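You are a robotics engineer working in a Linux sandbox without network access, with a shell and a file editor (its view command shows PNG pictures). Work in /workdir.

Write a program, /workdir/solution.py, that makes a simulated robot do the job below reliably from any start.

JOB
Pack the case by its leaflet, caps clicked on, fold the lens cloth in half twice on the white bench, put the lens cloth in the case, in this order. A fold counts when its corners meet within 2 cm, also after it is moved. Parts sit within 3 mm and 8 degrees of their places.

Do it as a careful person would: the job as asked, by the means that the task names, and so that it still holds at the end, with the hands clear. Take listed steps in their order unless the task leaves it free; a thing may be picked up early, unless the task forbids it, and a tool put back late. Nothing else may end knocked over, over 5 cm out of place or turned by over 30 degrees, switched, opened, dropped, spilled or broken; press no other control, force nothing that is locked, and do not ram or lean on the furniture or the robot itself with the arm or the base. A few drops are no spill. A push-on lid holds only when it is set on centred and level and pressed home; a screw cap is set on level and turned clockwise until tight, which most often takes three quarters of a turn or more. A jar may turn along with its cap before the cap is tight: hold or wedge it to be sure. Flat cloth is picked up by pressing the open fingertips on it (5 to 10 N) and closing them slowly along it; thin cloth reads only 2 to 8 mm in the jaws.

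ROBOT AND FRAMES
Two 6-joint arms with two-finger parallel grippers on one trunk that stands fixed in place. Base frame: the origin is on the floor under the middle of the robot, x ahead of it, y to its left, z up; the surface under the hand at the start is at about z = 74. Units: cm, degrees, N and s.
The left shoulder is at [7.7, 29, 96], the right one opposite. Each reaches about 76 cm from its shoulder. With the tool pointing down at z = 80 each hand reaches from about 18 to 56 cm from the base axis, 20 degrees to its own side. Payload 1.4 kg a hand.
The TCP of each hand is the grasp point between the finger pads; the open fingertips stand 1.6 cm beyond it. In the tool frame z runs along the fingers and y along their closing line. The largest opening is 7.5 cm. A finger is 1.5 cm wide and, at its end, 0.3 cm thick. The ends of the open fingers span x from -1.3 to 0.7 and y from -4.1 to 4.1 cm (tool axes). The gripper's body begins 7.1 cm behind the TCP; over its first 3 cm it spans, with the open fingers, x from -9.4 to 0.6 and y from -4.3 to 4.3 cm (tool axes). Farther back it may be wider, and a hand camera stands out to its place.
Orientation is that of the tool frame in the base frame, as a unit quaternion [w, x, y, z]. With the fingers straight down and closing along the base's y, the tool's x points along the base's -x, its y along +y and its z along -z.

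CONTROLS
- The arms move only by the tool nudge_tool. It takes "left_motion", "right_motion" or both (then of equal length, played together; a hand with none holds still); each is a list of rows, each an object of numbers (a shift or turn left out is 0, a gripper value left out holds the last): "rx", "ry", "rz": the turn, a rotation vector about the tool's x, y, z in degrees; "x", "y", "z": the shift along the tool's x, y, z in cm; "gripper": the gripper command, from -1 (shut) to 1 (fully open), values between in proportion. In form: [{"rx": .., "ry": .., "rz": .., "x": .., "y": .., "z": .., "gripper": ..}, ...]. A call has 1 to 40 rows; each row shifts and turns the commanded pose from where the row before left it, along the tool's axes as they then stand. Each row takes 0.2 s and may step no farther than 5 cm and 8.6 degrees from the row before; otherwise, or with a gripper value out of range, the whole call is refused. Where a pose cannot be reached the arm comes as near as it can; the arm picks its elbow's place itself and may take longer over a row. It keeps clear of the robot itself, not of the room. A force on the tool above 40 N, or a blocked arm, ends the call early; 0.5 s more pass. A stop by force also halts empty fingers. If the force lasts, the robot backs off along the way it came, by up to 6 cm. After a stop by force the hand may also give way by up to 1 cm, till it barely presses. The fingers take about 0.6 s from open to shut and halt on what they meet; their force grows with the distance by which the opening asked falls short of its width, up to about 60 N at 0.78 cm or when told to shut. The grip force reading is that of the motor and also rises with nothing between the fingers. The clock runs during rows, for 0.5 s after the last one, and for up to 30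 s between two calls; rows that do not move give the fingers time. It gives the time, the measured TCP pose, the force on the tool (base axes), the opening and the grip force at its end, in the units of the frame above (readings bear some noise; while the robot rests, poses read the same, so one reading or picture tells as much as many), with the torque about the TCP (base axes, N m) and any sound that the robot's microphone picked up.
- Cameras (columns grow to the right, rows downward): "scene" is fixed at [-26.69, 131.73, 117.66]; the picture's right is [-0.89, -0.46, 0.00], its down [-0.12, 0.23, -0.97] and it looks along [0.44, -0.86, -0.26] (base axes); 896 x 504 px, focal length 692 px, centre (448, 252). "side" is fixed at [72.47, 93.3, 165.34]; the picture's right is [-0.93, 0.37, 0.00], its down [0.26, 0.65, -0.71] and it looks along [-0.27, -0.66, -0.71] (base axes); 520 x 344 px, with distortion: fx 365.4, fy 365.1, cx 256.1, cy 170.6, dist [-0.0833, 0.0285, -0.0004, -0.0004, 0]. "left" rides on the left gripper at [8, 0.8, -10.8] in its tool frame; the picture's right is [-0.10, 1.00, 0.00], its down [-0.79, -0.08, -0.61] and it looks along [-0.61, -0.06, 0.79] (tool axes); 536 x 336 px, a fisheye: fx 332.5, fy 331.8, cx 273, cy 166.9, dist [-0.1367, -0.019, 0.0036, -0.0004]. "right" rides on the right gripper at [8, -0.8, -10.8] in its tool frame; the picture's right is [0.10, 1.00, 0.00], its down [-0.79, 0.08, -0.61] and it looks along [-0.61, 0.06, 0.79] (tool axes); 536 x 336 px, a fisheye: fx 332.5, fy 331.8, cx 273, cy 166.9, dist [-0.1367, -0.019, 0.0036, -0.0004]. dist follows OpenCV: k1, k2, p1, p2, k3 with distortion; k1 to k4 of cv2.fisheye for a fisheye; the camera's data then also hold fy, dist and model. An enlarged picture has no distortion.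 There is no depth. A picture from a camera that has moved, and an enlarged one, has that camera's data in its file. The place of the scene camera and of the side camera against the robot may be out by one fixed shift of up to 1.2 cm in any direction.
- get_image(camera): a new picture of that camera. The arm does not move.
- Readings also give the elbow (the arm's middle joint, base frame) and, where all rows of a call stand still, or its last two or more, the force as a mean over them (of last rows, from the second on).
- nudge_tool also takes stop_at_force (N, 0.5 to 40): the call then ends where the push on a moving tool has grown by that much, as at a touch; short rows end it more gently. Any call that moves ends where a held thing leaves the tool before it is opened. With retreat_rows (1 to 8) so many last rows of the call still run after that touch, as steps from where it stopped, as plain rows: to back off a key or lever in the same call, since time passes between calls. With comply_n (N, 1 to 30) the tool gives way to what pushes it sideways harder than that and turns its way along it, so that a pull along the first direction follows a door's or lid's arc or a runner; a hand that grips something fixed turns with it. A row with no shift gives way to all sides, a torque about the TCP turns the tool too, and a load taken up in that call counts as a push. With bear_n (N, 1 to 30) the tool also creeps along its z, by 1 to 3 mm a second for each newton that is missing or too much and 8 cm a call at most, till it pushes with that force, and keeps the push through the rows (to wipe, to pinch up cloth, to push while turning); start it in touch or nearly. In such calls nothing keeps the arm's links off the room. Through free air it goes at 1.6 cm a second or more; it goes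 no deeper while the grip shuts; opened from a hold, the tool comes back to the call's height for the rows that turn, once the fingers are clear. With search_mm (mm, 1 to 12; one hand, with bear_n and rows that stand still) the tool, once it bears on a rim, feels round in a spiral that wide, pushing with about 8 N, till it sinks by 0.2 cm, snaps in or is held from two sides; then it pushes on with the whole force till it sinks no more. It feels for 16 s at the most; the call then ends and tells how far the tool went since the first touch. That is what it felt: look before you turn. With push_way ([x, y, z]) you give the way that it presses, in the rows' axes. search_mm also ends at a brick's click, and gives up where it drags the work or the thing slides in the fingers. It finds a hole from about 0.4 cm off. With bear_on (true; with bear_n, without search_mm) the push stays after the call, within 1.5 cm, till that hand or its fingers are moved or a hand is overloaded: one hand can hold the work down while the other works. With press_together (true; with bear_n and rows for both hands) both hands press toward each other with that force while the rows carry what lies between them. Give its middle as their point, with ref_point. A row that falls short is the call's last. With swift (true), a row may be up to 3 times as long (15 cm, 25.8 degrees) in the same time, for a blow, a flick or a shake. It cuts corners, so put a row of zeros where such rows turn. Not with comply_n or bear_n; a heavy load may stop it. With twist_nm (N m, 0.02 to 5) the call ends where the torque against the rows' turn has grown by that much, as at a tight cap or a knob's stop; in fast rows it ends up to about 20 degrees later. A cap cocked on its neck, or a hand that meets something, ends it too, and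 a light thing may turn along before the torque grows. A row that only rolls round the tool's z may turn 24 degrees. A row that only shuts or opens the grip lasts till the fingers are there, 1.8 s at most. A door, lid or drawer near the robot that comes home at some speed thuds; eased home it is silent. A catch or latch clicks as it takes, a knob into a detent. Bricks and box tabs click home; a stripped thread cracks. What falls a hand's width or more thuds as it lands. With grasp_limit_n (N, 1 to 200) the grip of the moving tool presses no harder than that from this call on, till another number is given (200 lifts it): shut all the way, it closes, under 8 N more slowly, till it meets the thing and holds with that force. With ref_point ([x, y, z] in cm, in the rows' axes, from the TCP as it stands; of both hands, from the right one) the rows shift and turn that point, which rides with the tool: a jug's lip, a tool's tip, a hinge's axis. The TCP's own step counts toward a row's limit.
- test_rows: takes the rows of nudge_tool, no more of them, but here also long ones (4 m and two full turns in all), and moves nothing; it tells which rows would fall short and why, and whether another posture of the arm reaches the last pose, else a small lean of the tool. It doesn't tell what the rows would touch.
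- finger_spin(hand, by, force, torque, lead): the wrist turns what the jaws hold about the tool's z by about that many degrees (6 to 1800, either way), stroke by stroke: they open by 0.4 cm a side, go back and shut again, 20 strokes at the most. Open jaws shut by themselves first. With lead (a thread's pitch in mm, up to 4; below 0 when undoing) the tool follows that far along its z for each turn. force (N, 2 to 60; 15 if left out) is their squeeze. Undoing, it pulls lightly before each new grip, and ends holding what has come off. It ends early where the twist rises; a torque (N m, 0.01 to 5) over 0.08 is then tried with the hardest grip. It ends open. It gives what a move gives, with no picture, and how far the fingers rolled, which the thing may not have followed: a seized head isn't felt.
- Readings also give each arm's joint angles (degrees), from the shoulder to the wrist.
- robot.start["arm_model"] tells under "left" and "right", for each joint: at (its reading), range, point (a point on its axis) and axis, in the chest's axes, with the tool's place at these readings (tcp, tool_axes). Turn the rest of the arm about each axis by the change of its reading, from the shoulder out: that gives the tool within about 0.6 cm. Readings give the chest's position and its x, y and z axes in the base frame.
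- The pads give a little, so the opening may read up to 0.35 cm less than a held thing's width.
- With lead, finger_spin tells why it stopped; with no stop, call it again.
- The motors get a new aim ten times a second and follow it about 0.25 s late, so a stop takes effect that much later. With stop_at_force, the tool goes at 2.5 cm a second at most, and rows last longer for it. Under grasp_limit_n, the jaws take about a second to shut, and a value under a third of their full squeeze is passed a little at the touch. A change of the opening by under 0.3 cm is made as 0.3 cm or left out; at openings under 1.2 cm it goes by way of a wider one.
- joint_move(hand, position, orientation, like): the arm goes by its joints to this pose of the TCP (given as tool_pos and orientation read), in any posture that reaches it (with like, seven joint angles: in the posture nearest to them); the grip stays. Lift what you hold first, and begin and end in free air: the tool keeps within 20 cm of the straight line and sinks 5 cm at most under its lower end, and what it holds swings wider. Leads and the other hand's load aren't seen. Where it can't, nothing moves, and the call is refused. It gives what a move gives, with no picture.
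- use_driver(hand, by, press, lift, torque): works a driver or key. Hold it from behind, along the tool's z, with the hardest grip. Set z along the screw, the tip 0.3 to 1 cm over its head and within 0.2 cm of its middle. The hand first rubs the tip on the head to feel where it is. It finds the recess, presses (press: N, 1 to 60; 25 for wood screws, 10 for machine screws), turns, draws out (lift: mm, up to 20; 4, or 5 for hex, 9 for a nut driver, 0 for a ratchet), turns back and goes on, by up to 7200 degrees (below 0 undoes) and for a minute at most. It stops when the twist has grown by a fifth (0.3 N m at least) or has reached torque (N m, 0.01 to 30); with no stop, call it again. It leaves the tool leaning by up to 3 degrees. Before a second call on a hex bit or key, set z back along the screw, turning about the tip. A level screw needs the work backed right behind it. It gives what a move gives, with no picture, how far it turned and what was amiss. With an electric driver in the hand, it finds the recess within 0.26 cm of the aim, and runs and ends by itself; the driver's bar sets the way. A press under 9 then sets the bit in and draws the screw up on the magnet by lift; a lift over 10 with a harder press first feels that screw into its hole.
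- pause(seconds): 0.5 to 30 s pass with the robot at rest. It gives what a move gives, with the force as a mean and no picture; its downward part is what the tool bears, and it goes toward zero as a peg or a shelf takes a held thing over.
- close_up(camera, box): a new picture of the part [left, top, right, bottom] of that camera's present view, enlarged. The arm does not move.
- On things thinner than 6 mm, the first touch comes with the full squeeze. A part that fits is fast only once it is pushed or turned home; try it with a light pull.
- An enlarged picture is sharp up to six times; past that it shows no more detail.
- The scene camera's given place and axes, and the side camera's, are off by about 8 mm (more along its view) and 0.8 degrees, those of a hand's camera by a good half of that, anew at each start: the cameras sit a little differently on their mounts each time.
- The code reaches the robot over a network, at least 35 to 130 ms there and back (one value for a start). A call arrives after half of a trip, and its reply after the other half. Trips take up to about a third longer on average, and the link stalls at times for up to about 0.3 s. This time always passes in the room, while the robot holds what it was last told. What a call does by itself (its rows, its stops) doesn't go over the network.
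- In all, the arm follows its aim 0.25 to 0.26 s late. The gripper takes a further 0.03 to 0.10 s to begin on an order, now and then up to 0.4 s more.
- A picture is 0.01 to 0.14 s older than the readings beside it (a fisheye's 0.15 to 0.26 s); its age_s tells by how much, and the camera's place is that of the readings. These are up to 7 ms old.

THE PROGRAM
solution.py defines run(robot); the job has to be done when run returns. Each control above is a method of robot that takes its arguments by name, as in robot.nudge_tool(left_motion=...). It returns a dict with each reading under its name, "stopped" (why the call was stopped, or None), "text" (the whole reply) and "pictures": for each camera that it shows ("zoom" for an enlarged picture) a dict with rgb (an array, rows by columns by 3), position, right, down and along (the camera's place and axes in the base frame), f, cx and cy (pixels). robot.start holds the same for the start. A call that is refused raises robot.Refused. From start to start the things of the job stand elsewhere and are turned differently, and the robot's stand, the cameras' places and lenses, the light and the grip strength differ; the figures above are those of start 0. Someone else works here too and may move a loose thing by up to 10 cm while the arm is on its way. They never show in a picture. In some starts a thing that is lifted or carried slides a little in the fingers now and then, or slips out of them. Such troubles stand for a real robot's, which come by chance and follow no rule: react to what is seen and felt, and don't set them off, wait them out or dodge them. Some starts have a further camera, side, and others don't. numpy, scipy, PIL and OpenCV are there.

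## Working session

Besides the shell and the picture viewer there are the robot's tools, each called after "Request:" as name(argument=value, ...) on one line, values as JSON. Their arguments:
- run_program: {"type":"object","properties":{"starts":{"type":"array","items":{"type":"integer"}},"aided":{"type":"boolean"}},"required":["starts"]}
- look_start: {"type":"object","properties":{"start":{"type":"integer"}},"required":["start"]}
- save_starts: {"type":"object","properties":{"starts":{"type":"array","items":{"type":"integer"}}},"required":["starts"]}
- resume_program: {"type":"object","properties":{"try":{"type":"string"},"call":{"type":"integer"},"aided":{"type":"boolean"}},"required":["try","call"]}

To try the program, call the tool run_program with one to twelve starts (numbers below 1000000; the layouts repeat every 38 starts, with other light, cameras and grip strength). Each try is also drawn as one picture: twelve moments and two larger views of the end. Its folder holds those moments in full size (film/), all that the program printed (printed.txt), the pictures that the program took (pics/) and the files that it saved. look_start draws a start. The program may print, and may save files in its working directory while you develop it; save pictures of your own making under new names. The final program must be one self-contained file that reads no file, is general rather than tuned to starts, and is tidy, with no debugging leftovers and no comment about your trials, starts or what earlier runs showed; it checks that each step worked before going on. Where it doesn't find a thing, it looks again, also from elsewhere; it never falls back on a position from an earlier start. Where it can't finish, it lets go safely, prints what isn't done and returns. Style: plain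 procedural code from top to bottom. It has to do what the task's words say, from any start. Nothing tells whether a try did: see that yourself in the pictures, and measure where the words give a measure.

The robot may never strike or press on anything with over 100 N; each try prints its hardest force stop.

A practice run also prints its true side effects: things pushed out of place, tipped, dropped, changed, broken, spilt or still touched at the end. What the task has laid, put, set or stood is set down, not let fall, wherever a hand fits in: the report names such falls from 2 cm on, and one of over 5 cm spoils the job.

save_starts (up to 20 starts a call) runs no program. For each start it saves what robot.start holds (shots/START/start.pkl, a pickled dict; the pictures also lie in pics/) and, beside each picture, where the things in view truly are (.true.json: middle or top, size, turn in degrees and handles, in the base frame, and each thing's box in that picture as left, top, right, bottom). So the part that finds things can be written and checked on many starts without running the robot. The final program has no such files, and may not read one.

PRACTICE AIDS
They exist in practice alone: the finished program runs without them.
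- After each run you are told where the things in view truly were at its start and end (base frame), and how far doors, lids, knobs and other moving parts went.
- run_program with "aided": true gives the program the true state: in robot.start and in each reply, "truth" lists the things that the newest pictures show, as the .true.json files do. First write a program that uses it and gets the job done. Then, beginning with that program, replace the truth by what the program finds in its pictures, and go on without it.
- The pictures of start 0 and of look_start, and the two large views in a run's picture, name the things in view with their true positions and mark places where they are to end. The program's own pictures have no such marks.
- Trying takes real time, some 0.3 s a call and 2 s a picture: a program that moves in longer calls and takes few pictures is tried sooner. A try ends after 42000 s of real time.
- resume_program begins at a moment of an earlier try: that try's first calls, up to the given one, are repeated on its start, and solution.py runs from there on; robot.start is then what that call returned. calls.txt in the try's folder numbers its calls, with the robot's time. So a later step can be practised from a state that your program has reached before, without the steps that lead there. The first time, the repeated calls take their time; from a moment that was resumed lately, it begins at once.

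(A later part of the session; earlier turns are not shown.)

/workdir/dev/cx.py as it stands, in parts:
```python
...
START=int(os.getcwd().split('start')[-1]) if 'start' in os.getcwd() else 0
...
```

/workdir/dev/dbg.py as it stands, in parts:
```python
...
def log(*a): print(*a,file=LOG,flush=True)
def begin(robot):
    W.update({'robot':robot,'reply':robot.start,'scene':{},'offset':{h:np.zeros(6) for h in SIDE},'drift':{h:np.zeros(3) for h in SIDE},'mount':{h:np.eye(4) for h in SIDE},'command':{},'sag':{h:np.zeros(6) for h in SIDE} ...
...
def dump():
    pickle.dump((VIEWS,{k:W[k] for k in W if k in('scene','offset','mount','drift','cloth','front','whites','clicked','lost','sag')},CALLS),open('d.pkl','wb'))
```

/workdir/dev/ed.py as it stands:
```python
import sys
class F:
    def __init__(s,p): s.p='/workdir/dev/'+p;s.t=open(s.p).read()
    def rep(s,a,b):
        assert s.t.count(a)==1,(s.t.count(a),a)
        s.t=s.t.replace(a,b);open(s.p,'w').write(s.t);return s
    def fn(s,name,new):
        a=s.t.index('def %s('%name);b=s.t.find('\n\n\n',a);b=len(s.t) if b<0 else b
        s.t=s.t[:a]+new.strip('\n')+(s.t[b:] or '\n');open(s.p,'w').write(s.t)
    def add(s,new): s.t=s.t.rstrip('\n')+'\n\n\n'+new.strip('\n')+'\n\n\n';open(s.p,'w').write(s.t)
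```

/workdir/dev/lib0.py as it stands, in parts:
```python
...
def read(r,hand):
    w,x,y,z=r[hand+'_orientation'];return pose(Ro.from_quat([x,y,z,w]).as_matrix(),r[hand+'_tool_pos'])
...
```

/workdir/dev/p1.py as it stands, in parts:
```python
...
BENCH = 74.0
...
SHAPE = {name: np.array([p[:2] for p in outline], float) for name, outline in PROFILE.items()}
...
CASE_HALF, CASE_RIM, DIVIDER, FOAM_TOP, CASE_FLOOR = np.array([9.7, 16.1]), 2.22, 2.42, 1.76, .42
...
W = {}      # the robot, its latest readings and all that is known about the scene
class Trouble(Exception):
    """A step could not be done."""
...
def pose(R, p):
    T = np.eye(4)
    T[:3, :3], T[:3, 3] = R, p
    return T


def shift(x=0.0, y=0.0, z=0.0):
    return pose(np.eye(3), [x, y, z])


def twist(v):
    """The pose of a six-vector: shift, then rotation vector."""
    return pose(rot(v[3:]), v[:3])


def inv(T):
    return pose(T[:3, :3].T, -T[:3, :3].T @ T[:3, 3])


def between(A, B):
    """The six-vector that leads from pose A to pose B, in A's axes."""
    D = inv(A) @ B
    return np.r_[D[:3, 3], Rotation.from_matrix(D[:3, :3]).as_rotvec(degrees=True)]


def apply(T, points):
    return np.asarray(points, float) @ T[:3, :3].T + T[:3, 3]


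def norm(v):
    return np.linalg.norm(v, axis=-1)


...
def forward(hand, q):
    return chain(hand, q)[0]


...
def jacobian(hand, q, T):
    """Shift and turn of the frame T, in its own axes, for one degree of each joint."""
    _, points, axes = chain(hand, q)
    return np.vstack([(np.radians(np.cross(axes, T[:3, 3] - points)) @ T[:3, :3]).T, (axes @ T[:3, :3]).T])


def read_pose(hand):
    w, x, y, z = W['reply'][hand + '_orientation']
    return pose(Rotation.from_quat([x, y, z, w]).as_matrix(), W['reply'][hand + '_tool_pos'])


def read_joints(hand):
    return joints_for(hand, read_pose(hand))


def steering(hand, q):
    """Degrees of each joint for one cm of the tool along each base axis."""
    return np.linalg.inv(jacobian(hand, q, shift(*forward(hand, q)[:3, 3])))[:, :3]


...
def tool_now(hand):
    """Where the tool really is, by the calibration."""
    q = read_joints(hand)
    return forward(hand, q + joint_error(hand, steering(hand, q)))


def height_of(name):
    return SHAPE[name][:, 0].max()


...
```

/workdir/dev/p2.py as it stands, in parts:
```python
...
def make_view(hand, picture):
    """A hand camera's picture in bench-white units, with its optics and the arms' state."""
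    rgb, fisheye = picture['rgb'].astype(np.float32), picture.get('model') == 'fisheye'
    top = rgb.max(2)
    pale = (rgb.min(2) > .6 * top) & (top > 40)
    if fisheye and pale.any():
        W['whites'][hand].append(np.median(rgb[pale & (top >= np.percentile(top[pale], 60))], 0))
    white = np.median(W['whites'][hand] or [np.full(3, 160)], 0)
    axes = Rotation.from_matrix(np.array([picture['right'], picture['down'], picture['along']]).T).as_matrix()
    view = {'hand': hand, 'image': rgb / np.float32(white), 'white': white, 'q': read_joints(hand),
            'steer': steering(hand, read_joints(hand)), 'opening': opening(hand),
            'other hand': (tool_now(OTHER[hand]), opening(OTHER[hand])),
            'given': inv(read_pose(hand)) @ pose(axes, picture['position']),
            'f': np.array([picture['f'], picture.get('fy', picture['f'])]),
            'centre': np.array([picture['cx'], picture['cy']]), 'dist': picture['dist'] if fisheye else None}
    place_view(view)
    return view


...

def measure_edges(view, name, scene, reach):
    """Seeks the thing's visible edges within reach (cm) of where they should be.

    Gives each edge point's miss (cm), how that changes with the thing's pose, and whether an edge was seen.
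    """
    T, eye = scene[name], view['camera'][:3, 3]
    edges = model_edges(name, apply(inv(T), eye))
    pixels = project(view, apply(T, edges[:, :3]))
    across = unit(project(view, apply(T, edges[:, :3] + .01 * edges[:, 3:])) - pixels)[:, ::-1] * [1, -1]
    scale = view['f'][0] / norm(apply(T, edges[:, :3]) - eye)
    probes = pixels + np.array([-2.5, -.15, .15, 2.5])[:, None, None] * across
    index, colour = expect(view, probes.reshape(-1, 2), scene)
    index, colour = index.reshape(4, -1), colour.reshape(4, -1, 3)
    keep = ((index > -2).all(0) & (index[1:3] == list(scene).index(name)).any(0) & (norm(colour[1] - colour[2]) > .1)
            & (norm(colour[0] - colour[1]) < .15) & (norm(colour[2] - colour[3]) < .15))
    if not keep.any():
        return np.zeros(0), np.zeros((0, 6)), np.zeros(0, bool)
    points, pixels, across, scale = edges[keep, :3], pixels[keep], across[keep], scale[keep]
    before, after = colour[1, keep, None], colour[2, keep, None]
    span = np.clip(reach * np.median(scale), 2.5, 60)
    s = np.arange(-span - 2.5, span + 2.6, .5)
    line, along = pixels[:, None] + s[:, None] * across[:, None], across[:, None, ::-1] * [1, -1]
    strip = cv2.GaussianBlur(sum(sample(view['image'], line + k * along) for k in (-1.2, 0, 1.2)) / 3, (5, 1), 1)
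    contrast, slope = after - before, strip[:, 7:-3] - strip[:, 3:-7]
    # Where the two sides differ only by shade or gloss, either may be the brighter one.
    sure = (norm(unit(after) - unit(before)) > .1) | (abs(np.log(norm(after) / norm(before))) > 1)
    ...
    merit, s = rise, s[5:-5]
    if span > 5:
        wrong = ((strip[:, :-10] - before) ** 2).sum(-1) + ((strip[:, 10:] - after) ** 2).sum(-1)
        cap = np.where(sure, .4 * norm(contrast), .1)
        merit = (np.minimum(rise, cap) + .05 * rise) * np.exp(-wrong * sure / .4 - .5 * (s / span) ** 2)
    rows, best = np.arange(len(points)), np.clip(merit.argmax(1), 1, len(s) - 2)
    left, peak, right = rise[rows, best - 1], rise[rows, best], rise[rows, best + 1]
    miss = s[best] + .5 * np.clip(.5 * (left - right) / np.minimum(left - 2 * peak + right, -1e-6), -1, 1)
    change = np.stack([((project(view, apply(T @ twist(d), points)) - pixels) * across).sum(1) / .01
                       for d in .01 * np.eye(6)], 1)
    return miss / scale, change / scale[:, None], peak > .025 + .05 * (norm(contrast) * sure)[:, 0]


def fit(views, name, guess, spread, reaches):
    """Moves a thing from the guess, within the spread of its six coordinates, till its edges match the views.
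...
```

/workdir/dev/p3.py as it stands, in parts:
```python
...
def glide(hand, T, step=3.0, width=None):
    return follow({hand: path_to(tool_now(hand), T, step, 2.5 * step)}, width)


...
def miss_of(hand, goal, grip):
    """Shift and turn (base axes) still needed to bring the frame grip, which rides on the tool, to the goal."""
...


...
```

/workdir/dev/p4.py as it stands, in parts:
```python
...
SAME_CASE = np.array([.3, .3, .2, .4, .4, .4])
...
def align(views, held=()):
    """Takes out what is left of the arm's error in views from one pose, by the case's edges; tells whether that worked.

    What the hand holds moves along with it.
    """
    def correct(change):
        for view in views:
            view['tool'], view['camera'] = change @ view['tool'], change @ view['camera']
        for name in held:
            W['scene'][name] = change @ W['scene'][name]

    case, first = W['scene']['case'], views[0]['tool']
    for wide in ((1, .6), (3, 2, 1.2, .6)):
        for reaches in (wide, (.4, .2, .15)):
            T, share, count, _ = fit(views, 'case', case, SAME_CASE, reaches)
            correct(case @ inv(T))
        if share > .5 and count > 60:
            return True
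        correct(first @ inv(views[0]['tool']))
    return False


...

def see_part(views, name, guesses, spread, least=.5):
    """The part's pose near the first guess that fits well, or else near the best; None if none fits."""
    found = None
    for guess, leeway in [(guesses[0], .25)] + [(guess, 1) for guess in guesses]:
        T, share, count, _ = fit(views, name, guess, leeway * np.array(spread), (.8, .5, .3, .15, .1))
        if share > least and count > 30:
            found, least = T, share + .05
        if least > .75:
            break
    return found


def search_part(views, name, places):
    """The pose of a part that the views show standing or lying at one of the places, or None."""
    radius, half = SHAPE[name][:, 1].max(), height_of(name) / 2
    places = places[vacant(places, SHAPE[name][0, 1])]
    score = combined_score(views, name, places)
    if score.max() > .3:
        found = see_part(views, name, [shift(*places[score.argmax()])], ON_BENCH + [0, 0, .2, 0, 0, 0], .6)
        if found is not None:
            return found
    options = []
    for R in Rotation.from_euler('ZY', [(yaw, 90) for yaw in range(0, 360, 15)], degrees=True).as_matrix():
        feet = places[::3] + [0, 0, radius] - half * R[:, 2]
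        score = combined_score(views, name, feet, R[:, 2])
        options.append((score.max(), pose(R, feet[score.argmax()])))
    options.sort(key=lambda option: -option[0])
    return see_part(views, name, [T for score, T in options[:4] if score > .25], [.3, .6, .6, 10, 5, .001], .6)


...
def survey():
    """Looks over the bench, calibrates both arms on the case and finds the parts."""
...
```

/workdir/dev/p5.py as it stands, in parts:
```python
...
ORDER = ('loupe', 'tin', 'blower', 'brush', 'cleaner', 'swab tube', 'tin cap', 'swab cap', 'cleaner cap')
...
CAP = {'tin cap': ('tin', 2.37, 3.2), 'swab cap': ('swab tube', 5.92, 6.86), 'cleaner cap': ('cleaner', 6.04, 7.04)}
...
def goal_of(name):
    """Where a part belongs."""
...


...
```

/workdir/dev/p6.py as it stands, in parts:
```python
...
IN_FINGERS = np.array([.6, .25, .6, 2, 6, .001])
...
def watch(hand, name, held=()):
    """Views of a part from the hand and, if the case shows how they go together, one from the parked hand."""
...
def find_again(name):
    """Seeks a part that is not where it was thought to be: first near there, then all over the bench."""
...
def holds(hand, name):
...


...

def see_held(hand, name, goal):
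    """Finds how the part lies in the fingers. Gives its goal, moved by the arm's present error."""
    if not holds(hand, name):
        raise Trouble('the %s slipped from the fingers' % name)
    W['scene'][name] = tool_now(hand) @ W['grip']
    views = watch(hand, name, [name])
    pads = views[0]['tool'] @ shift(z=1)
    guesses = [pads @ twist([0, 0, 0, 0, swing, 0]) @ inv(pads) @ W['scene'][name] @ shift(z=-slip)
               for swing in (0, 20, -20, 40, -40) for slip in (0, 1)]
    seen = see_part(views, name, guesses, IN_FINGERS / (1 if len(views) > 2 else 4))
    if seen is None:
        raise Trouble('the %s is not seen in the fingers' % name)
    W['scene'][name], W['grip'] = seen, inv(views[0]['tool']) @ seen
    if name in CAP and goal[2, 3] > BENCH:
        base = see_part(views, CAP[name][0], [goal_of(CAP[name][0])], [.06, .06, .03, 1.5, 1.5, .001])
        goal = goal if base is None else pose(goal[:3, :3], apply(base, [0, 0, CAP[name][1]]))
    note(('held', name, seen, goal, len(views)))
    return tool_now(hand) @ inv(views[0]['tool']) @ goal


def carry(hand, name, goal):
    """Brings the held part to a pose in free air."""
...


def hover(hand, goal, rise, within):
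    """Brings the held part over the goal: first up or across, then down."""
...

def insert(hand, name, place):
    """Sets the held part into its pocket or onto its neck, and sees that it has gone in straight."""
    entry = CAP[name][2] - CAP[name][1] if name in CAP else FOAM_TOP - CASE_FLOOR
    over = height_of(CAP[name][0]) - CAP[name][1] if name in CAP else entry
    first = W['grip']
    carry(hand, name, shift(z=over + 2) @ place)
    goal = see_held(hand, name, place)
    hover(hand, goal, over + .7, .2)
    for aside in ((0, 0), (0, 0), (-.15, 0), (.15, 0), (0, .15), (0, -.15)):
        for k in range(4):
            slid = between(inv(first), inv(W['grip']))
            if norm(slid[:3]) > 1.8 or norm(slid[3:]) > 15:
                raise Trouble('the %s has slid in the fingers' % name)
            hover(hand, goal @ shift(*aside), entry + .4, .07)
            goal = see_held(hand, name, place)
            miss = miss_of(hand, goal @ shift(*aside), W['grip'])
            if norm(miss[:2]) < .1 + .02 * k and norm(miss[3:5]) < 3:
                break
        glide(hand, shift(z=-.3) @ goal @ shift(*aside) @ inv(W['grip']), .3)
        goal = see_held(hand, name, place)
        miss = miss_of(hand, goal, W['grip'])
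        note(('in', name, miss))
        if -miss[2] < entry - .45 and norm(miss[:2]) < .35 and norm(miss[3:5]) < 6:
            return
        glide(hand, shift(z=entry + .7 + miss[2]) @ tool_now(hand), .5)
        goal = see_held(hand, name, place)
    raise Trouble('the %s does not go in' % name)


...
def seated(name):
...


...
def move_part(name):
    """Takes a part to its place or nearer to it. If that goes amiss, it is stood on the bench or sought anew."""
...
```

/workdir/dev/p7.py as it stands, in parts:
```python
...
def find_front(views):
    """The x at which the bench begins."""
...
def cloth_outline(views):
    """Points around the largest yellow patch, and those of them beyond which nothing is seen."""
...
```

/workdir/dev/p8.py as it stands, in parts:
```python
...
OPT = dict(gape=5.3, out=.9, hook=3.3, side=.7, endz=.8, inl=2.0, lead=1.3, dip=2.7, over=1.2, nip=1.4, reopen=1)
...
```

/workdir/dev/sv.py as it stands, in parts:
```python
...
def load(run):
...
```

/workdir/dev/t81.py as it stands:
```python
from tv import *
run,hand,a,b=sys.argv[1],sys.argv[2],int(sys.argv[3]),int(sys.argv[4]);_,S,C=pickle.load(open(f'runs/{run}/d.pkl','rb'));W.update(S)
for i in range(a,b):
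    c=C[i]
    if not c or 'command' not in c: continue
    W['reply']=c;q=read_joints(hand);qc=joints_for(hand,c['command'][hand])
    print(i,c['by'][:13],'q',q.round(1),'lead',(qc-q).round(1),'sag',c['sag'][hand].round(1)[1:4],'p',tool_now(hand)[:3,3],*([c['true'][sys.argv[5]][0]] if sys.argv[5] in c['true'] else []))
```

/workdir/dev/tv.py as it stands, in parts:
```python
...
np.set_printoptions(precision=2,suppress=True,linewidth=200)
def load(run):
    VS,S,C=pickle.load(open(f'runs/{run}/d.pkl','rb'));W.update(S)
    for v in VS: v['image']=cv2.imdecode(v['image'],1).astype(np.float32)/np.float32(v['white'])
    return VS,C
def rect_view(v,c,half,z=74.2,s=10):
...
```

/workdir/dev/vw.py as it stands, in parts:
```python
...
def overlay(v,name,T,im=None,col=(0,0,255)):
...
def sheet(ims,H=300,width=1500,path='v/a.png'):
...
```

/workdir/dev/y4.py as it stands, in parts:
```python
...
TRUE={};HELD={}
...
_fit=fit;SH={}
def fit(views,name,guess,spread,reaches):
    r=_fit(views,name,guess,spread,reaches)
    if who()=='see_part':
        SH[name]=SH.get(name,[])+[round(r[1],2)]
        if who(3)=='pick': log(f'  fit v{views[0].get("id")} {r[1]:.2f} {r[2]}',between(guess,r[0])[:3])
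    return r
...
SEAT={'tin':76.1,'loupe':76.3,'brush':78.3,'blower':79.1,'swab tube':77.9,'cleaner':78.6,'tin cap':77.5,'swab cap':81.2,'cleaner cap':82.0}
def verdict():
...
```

```bash
cd /workdir/runs; for s in 49 40; do sed -n '/PLAN tin cap/,$p' 080_start$s/log.txt | grep -e PLAN -e ' T ' -e click -e TROUB | sed 's/case.*//; s/ T [0-9]*//' | ../dev/sq 70 | head -42 | paste - - ; done
```

```text
981 1422.5 PLAN tin cap right pitch 20.0 z 2.0 [50. 20.] [19. 20.] 	 direct [-.06 .12] OK .1 2 [-.08 .03 .06] 
 short [-.06 .12] OK .1 2 [-.11 -.02 .02] 	 fwd [-.06 .12] no .7 3 [.19 .24 .58] 
 back [-.06 .12] OK .2 2 [.02 .08 .12] 	 side [-.06 .12] OK .2 2 [-. -.07 .05] 
 direct [.07 .07] no .5 2 [-.08 .04 .26] 	 short [.07 .07] OK .1 2 [-.03 .03 -.09] 
 fwd [.07 .07] OK .2 2 [.03 -.01 -.11] 	 back [.07 .07] OK .2 2 [.14 .02 .01] 
 side [.07 .07] OK .1 2 [.04 .03 -.11] 	 clicked tin cap 16 heard: snap
1098 1562.4 PLAN swab cap right pitch 28.0 z 2.0 [20. 28.] [19. 28.] 	 direct [-.08 .] OK .2 4 [.16 .13 .08] 
 short [-.08 .] OK .2 3 [.09 -.04 -.08] 	 fwd [-.08 .] OK .2 6 [.25 .2 -.] 
 back [-.08 .] no .8 6 [.53 .33 .63] 	 side [-.08 .] no .8 6 [.48 .11 .47] 
 direct [.13 .16] no .8 5 [.8 .45 .72] 	 short [.13 .16] no .8 5 [.67 .44 .67] 
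 fwd [.13 .16] no .9 6 [.9 .62 .74] 	 back [.13 .16] no .2 7 [.69 .41 .21] 
 side [.13 .16] OK .3 7 [.41 .19 .19] 	 clicked swab cap 24 heard: snap
1241 1733.7 PLAN cleaner cap right pitch 28.0 z 2.9 [40. 28.] [9. 28.]	 direct [.09 -.04] no .5 3 [.27 .06 .51] 
 short [.09 -.04] no .5 5 [.35 .06 .46] 	 fwd [.09 -.04] no .1 42 [.77 .48 -.21] 
 back [.09 -.04] no 1.0 43 [.5 .17 .73] 	 side [.09 -.04] no 1.0 43 [.81 .02 .58] 
 direct [.09 .11] no 1.4 31 [1.42 .43 1.25] 	 short [.09 .11] no 1.4 32 [1. .33 1.26] 
 fwd [.09 .11] no 1.4 31 [1.36 .44 1.22] 	 back [.09 .11] no 1.4 32 [1.06 .34 1.3] 
 side [.09 .11] no .6 31 [1.13 .41 .55] 	 TROUBLE <run_path>.Trouble: no
1450 1959.9 PLAN cleaner cap right pitch 28.0 z 2.9 [30. 28.] [9. 28.]	
1008 1411.8 PLAN tin cap left pitch 28.0 z 2.0 [-80. 28.] [-40. 28.] 	 direct [-.07 .06] no .8 2 [.32 -.14 .58] 
 short [-.07 .06] no .6 2 [.02 -.03 .44] 	 fwd [-.07 .06] OK .2 3 [. -.08 .01] 
 back [-.07 .06] no .6 2 [.2 -.12 .5] 	 side [-.07 .06] no .5 3 [.02 -.07 .31] 
 direct [.03 .07] no .5 3 [.08 -. .37] 	 short [.03 .07] no .5 3 [-.03 .07 .39] 
 fwd [.03 .07] OK .4 8 [.13 -.05 .32] 	 back [.03 .07] OK .4 7 [.26 -.06 .27] 
 side [.03 .07] no .5 8 [.22 .01 .36] 	 clicked tin cap 16 heard: snap
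1128 1557.3 PLAN swab cap left pitch 35.0 z 2.0 [-80. 35.] [-30. 35.] 	 direct [-.06 -.04] no -4.1 2 [-7.02 5.22 -3.99] 
 short [-.06 -.04] no -4.1 2 [-7.81 5.27 -4.27] 	 fwd [-.06 -.04] no -4.0 29 [-5.94 3.77 -4.24] 
 back [-.06 -.04] no -4.1 4 [-6.8 4.32 -5.58] 	 TROUBLE <run_path>.Trouble: the swab cap is not seen in the fingers
1231 1701.7 PLAN swab cap left pitch 35.0 z 2.0 [-30. 35.] [-30. 35.] 	1243 1724.0 PLAN cleaner cap right pitch 28.0 z 2.9 [50. 28.] [20. 28.
 direct [.16 .07] no .8 0 [.48 .3 .68] 	 short [.16 .07] no .8 2 [.7 .45 .71] 
 fwd [.16 .07] no .3 5 [.64 .29 .12] 	 back [.16 .07] OK .3 6 [.42 .31 .26] 
 side [.16 .07] no .6 6 [.51 .36 .38] 	 direct [-.25 .13] no .5 6 [.11 .26 .4] 
 short [-.25 .13] no .9 5 [.48 .42 .74] 	 fwd [-.25 .13] OK .2 6 [.15 .17 .04] 
 back [-.25 .13] no .7 5 [.23 .2 .59] 	 side [-.25 .13] OK .2 5 [.37 .3 .02] 
 TROUBLE <run_path>.Trouble: no	1386 1906.8 PLAN cleaner cap right pitch 28.0 z 2.9 [50. 28.] [20. 28.
 direct [.2 -.03] no .8 1 [.5 .32 .6] 	 short [.2 -.03] OK .1 0 [.26 .16 .04] 
 fwd [.2 -.03] OK .2 0 [.2 .21 .03] 	 back [.2 -.03] OK .2 1 [.24 .18 .11] 
 side [.2 -.03] OK .1 1 [.24 .19 .01] 	 direct [.08 -.09] no .9 1 [.43 .25 .76] 
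 short [.08 -.09] no .8 3 [.47 .26 .68] 	 fwd [.08 -.09] no 1.9 5 [1.06 .47 1.68] 
 back [.08 -.09] no 1.7 11 [1.02 .37 1.51] 	 side [.08 -.09] no .3 11 [.66 .24 .1] 
```

```bash
cd /workdir/runs; sed -n '/^1128 /,+9p' 080_start40/log.txt | ../dev/sq 260; cd ../dev; python3 t81.py 080_start40 left 1140 1156 'swab cap' | ./sq 170; cat ../runs/0{79,80}*/log.txt | grep '   !' | grep -v heard | cut -d' ' -f6- | sed -E 's/[0-9.]+/N/g' | cut -c1-140 | sort | uniq -c | sort -rn | head
```

```text
1128 1557.3 PLAN swab cap left pitch 35.0 z 2.0 [-80. 35.] [-30. 35.] 
 fit v219 .98 217 [-.04 .24 -.09]
 fit v221 .81 209 [.09 -.09 .04]
 held c1143 v226 n3 .98 .81 .79 [-.38 -.5 2.91] [-. -2.] err [-.09 .04 -.08] tilt 0 grip [. .2 1.5]
 held c1151 v230 n3 .66 .66 .56 .4 [.57 .02 1.63] [-. -42.] err [-.09 . -.23] tilt 1 grip [-.9 .7 43.1]
 MOVED 1153 brush [48.1 -1.8 78.3] [47.8 -1.9 78.4] 7 settle hover
 MOVED 1160 brush [48.2 -1.8 78.3] [47.7 -2.2 78.4] 11 follow glide
 T 1160 direct [-.06 -.04] no -4.1 2 [-7.02 5.22 -3.99] case [. . .]
 T 1175 short [-.06 -.04] no -4.1 2 [-7.81 5.27 -4.27] case [. . .]
 MOVED 1179 brush [47.7 -2.2 78.4] [48.2 -2. 78.3] 0 settle slip_in
1143 settle hover q [32.4 54. 59.7 33.9 91.5 3.4] lead [-.2 -.5 -. -.2 .2 -.7] sag [-.6 .4 -.1] p [54.39 -.89 85.35] [54.5 -1.7 83.9]
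1144 follow glide q [32.6 57.3 55.1 37.8 91.8 3.5] lead [-. .8 -1.1 .9 .3 -.8] sag [-.6 .2 .] p [54.31 -1.01 84.3] [54.5 -1.6 82.9]
1145 settle hover q [32.5 57.2 55. 37.3 91.7 3.5] lead [-.1 -.5 1.1 -1. .3 -.4] sag [-.6 .2 .] p [54.52 -1.06 84.44] [54.6 -1.7 83.]
1146 settle hover q [32.4 57.1 55.7 36.8 91. 3.1] lead [-.1 -.5 .7 -.7 -. -.7] sag [-.6 .4 -.2] p [54.41 -1.07 84.22] [54.5 -1.8 82.7]
1151 settle hover q [31.9 72.4 21.3 74.5 91.3 3.9] lead [.4 2.9 -5.3 2.7 -. .2] sag [-.6 .4 -.2] p [51.67 1.99 84.22] [51. .3 82.3]
1152 settle hover q [32.8 70.1 32.7 64.6 89.6 3.] lead [.2 -2.2 .9 -1.1 -.1 -.5] sag [.2 -1.2 .5] p [50.73 .62 81.34] [50.4 -.6 79.5]
1153 settle hover q [32.5 69.7 31.2 66.8 89.8 4.8] lead [-.5 -.2 -1.1 .6 -. .2] sag [-.3 -.7 .2] p [50.76 .97 82.28] [50.3 -.6 80.4]
1154 settle hover q [32.5 69.5 30.9 66.7 90.6 6.9] lead [-.1 .1 -.1 -.1 .9 .3] sag [. -.7 .2] p [50.96 .92 82.61] [50.5 -.7 80.8]
1155 settle hover q [32.5 69.8 30.9 66.6 90.5 5.6] lead [-.1 .6 -.4 .3 .2 -.8] sag [.3 -.4 .2] p [50.98 .99 82.37] [50.5 -.6 80.5]
     11 None the right tool went since the first touch: [N, N, N]
      9 None right hand out of reach, approached as far as the arm can: row N (row N: joint N at its end (N is at the shoulder); short by N cm and N
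      6 stopped in row N (right hand): it sank and bears again, or is held from two sides; the commanded pose is now the measured one the right tool
      4 None right hand out of reach, approached as far as the arm can: row N (row N: joint N, N at its end (N is at the shoulder); short by N cm an
      3 None the right tool went since the first touch: [N, N, -N]
      3 None right hand out of reach, approached as far as the arm can: row N (row N: the arm would meet the robot's body; short by N cm and N degre
      2 stopped in row N (right hand): the held thing left the tool; the commanded pose is now the measured one stopped in row N (right hand): the h
      2 stopped in row N (right hand): the force on the tool passed its limit at N N (the readings are from after the stop); the commanded pose is n
      1 None the right tool went since the first touch: [N, -N, -N]
      1 None the right tool went since the first touch: [-N, N, -N]
```

```bash
cd /workdir/dev; cat > t83.py <<'E'
from vw import *
import re
ims=[]
for run in('079_start44','079_start49','079_start48','080_start38'):
    VS,C=load(run);ids=[int(x) for x in re.findall(r' v(\d+) n2',open(f'runs/{run}/log.txt').read())]
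    for last in ids[::max(1,len(ids)//3)][:3]:
        vs=VS[last-1:last+1];W['scene']=dict(vs[0]['scene']);own=vs[0]['tool'][2,3]<98
        if not own: 
            for v in vs: v['other hand']=VS[last-2]['tool'],VS[last-2]['opening']
        case=W['scene']['case'];T,sh,n,_=fit(vs,'case',case,SAME_CASE*2,(1,.6,.4,.2,.15));print(run,last,'own' if own else 'obs',between(case,T),round(sh,2),n,[len(measure_edges(v,'case',{**W['scene'],'case':T},.15)[0]) for v in vs])
        if len(ims)<12: ims+=[overlay(vs[0],'case',T)]
sheet(ims,235)
E
python3 t83.py
```

```text
bash:  7865 Killed                     python3 t83.py
```

View /workdir/v/a.png

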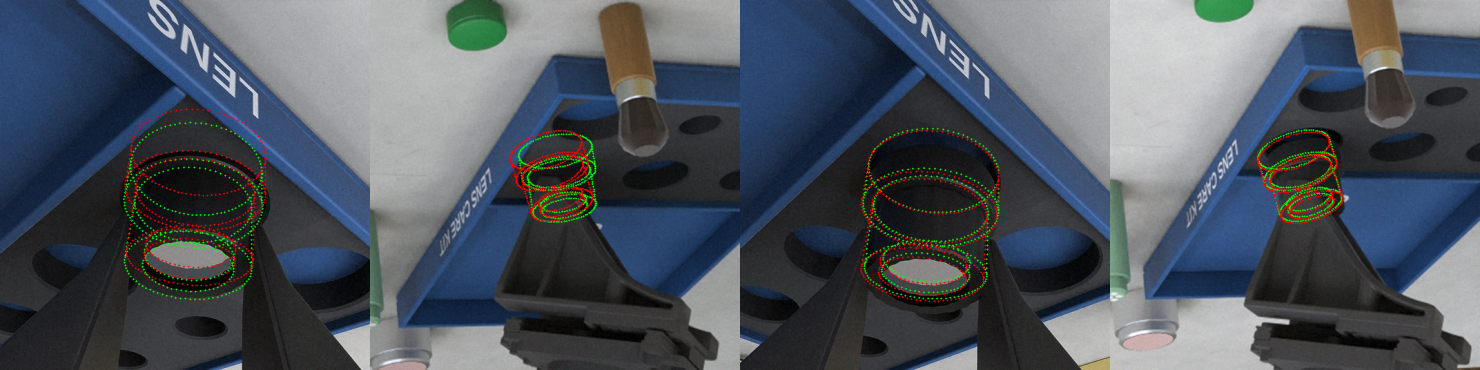

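```bash
cd /workdir/dev; python3 - <<'E'
from ed import F
F('tv.py').rep("    for v in VS: v['image']=cv2.imdecode(v['image'],1).astype(np.float32)/np.float32(v['white'])\n","    VS=[Lazy(v) for v in VS]\n    for v in VS: v['jpg']=v.pop('image')\n").rep("def load(run):","class Lazy(dict):\n    def __missing__(s,k):\n        if k!='image': raise KeyError(k)\n        s[k]=cv2.imdecode(s['jpg'],1).astype(np.float32)/np.float32(s['white']);return s[k]\ndef load(run):")
E
python3 t83.py
```

```text
079_start44 224 own [ 0.11 -0.02  0.07  0.54 -0.39  0.01] 0.51 59 [35, 25]
079_start44 325 own [ 0.27  0.42  0.49  1.08 -0.31 -0.3 ] 0.43 44 [29, 18]
079_start44 355 own [ 0.27  0.04  0.19  0.42 -0.09 -0.24] 0.36 42 [30, 12]
079_start49 30 obs [ 0.37 -1.17  0.5  -1.28  0.4  -0.81] 0.48 451 [236, 214]
079_start49 154 obs [ 0.44 -1.33  0.42 -1.28  0.27 -0.74] 0.49 464 [246, 221]
079_start49 306 obs [ 0.27 -1.1   0.52 -1.21  0.28 -0.96] 0.51 464 [245, 219]
079_start48 24 own [-0.4  -0.23  0.1   1.07 -0.34 -0.07] 0.46 468 [278, 194]
079_start48 485 own [ 0.01 -0.33  0.44  0.32 -0.56 -0.01] 0.51 132 [79, 55]
079_start48 587 own [ 0.33 -0.15  0.28  0.16 -0.49 -0.33] 0.35 159 [90, 70]
080_start38 68 own [ 0.43 -0.5   0.25  0.11  0.07  0.26] 0.18 238 [184, 52]
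```

View /workdir/v/a.png

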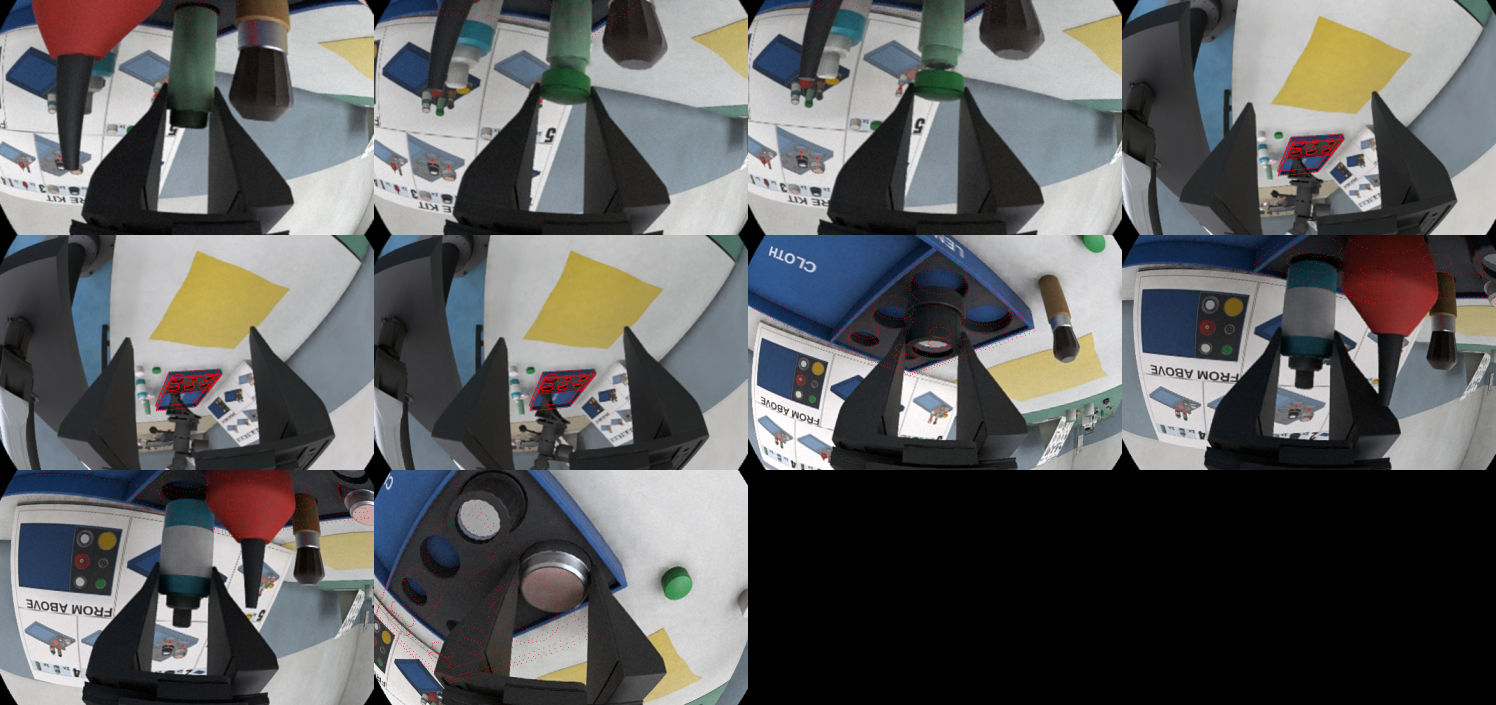

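```bash
cd /workdir/dev; python3 - <<'E'
from ed import F
f=F('p1.py')
f.fn('read_pose','''
def read_pose(hand):
    return forward(hand, read_joints(hand))
''')
f.fn('read_joints','''
def read_joints(hand):
    """The joints' readings, refined by the finer reading of the tool's place."""
    q = np.delete(W['reply'][hand + '_joint angles'], 2)
    here = forward(hand, q)[:3, 3]
    J = jacobian(hand, q, shift(*here))[:3]
    return q + J.T @ np.linalg.solve(J @ J.T + .03 * np.eye(3), W['reply'][hand + '_tool_pos'] - here)
''')
f=F('p2.py')
f.rep("def measure_edges(view, name, scene, reach):","def measure_edges(view, name, scene, reach, frame):")
f.rep("how that changes with the thing's pose, and","how that changes as the thing moves with the frame, and")
f.rep("points, pixels, across, scale = edges[keep, :3], pixels[keep]","points, pixels, across, scale = apply(inv(frame) @ T, edges[keep, :3]), pixels[keep]")
f.rep("apply(T @ twist(d), points)","apply(frame @ twist(d), points)")
f.rep("    return miss / scale, change","    scale = np.maximum(scale, 10)\n    return miss / scale, change")
f.fn('fit','''
def fit(views, name, guess, spread, reaches, riders=()):
    """Moves a thing from the guess, within the spread of its six coordinates, till its edges match the views.

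    The riders move along with it.
    Gives the pose, the share of the edge points in sight that match, their number, and the weight matrix of the pose.
    """
    seats = {name: np.eye(4), **{rider: inv(W['scene'][name]) @ W['scene'][rider] for rider in riders}}
    T, prior = guess, np.diag(np.array(spread, float) ** -2)
    for reach in reaches:
        scene = {**W['scene'], **{thing: T @ seat for thing, seat in seats.items()}}
        miss, change, seen = map(np.concatenate, zip(*(measure_edges(view, thing, scene, reach, T)
                                                       for view in views for thing in seats)))
        noise, drift, step = .02 + .12 * reach, between(guess, T), np.zeros(6)
        for power in (1, 1, 1, 2, 2, 2):
            weight = seen / (1 + ((miss - change @ step) / (2 * noise)) ** 2) ** power / noise ** 2 / 8
            information = change.T @ (change * weight[:, None])
            step = np.linalg.solve(information + prior, change.T @ (weight * miss) - prior @ drift)
        T = T @ twist(step)
    matched = (seen & (abs(miss - change @ step) < .1)).sum()
    return T, matched / max(len(miss), 1), len(miss), information
''')
f=F('p4.py')
f.rep("T, share, count, _ = fit(views, 'case', case, SAME_CASE, reaches)","T, share, count, _ = fit(views, 'case', case, SAME_CASE, reaches, packed)")
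f.rep("    case, first = W['scene']['case'], views[0]['tool']\n","    case, first = W['scene']['case'], views[0]['tool']\n    packed = [name for name in SHAPE if seated(name) and name not in held]\n")
f.rep("by the case's edges; tells","by the case and what is in it; tells")
f.rep("    return see_part(views, name, [T for score, T in options[:4] if score > .25], [.3, .6, .6, 10, 5, .001], .6)","    return see_part(views, name, [T for score, T in options[:4] if score > .25], [.3, .6, .6, 10, 5, .001], .6)")
f.fn('see_part','''
def see_part(views, name, guesses, spread, least=.5):
    """The part's pose near the first guess, unless a later one fits clearly better; None if none fits."""
    found = None
    for k, guess in enumerate(guesses[:1] + guesses):
        T, share, count, _ = fit(views, name, guess, np.array(spread) / (1 if k else 4), (.8, .5, .3, .15, .1))
        if share > least and count > 30:
            found, least = T, share + .08
        if least > .75:
            break
    return found
''')
f=F('p6.py')
f.fn('see_held','''
def see_held(hand, name, goal, swings=(0,)):
    """Finds how the part lies in the fingers. Gives its goal, moved by the arm's present error."""
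    if not holds(hand, name):
        raise Trouble('the %s slipped from the fingers' % name)
    W['scene'][name] = tool_now(hand) @ W['grip']
    views = watch(hand, name, [name])
    pads = views[0]['tool'] @ shift(z=1)
    guesses = [pads @ twist([0, 0, 0, 0, swing, 0]) @ inv(pads) @ W['scene'][name] @ shift(z=-slip)
               for swing in swings for slip in (0, 1)]
    seen = see_part(views, name, guesses, IN_FINGERS / (1 if len(views) > 2 else 2))
    if seen is None:
        raise Trouble('the %s is not seen in the fingers' % name)
    W['scene'][name], W['grip'] = seen, inv(views[0]['tool']) @ seen
    if name in CAP and goal[2, 3] > BENCH:
        base = see_part(views, CAP[name][0], [goal_of(CAP[name][0])], [.2, .2, .1, 4, 4, .001])
        goal = goal if base is None else pose(goal[:3, :3], apply(base, [0, 0, CAP[name][1]]))
    note(('held', name, seen, goal, len(views)))
    return tool_now(hand) @ inv(views[0]['tool']) @ goal
''')
f.rep("def insert(hand","""def lower(hand, goal, entry, lean):
    \"\"\"Lowers the held part step by step, but no farther than it follows. Gives its height over the goal.\"\"\"
    for k, rise in enumerate(np.arange(entry - .3, -.75, -.45)):
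        glide(hand, shift(z=rise) @ goal @ twist(lean * ([k < 1] * 3 + [k < 2] * 3)) @ inv(W['grip']), .25)
        left = -miss_of(hand, goal, W['grip'])[2]
        if left > rise + .5 or left < OPT.get('stop', .15):
            break
    return left


def insert(hand""")
E
cat > x32.py <<'E'
RNG=np.random.default_rng(START);RES={}
KINDS={'d':(0,0),'s':(.3,0),'t':(.35,4),'T':(.45,7)}
def insert(hand,name,place):
    entry = CAP[name][2] - CAP[name][1] if name in CAP else FOAM_TOP - CASE_FLOOR
    over = height_of(CAP[name][0]) - CAP[name][1] if name in CAP else entry
    carry(hand, name, shift(z=over + 2) @ place);goal=see_held(hand,name,place);hover(hand, goal, over + .8, .2);c0=TRUE['case'][0]
    def tap(e,kind):
        s,t=KINDS[kind];lean=np.array([-s,0,0,0,-t if name in CAP else t,0]);g=goal@shift(*e);n=len(CALLS)
        hover(hand,g@twist(lean),entry+.4+SHAPE[name][1,1]*t/57,.08);h=-(g[:3,:3].T@miss_of(hand,g@twist(lean),W['grip'])[:3]);n=len(CALLS)-n
        left=lower(hand,g,entry,lean);m=-(goal[:3,:3].T@miss_of(hand,goal,W['grip'])[:3]);z=TRUE[name][0][2]-SEAT[name];ok=z<entry-.3 and norm(m[:2])<.6
        log('   T',len(CALLS),kind,e,'OK' if ok else 'no',round(z,1),TRUE[name][1],n,h,m);return ok,left
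    OPT['stop']=entry-.55
    for rnd in range(3):
        goal=see_held(hand,name,place);e=RNG.normal(0,.1,2)
        for kind in RNG.permutation(list(KINDS)):
            ok,left=tap(e,kind);RES.setdefault(str(kind),[]).append((name in CAP,int(ok)))
            if 'snap' in W['heard']: return
            glide(hand,shift(z=entry+.8-left)@tool_now(hand),.3)
            if abs(TRUE[name][0][2]-SEAT[name]+miss_of(hand,goal,W['grip'])[2])>.5 or norm(TRUE['case'][0]-c0)>.3: log('   slid');goal=see_held(hand,name,place);c0=TRUE['case'][0]
    OPT['stop']=.15
    for kind in 'tsd'*2:
        goal=see_held(hand,name,place);ok,left=tap(np.zeros(2),kind)
        if ok: return
        glide(hand,shift(z=entry+.8-left)@tool_now(hand),.3)
    raise Trouble('no')
_n4=note
def note(tag):
    if tag[0]=='up': HELD['g']=W['grip'];SH.clear()
    elif tag[0]!='down': _n4(tag)
def run(robot):
    begin(robot)
    try:
        views=survey();W['front']=find_front(views);W['cloth']=cloth_outline(views)[0]
        for name in ORDER:
            for k in range(3):
                if not seated(name): move_part(name) if name in W['scene'] else find_again(name)
    except Exception: log(traceback.format_exc());print('FAILED',traceback.format_exc()[-100:])
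    print({k:[f'{sum(o for c,o in v if c==cap)}/{sum(c==cap for c,o in v)}' for cap in(0,1)] for k,v in sorted(RES.items())})
    verdict();dump()
E
python3 - <<'E'
from ed import F
F('y4.py').rep("def fit(views,name,guess,spread,reaches):\n    r=_fit(views,name,guess,spread,reaches)","def fit(views,name,guess,*a):\n    r=_fit(views,name,guess,*a)")
E
sed -i 's/,\[len(measure_edges.*for v in vs\])/)/; s/SAME_CASE\*2,(1,.6,.4,.2,.15))/SAME_CASE*2,(1,.6,.4,.2,.15),[n for n in SHAPE if seated(n)])/' t83.py; python3 t83.py;  ./b.sh y4.py x32.py; timeout 400 python3 mock.py 23; tail -5 /tmp/mock/log.txt | ./sq
```

```text
079_start44 224 own [ 0.19 -0.06  0.02 -0.11 -1.19 -0.04] 0.62 669
079_start44 325 own [ 0.19  0.31  0.37 -1.01  0.59  0.39] 0.66 609
079_start44 355 own [ 0.08  0.09  0.09 -0.5  -0.69  0.05] 0.83 619
079_start49 30 obs [ 0.37 -0.21  0.88 -0.92 -0.2   0.12] 0.8 456
079_start49 154 obs [ 0.35 -0.18  0.89 -0.93 -0.16  0.12] 0.79 463
079_start49 306 obs [ 0.32 -0.17  0.89 -0.92 -0.18  0.08] 0.82 472
079_start48 24 own [-0.4  -0.23  0.1   1.07 -0.34 -0.07] 0.46 468
079_start48 485 own [ 0.07  0.04  0.3   0.33 -1.08 -0.48] 0.75 666
079_start48 587 own [ 0.19 -0.18  0.27 -0.13 -1.07 -0.24] 0.7 835
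080_start38 68 own [-0.03  0.1   0.32  0.23 -0.56 -0.32] 0.29 424
{'T': ['8/20', '9/9'], 'd': ['20/20', '9/9'], 's': ['19/20', '9/9'], 't': ['19/20', '10/10']}
MOCK 23 done 1365 calls 1568 s sim 274 s real
 ! 1682 None heard: snap
 clicked cleaner cap 4 heard: snapheard: snap
 ! 1683 None heard: snap
 review loupe .0 0
 seat v321 cleaner cap 1.0 [-.02 -.02 -.03 .01 -.16] err [-.01 .05 .01] 0
```

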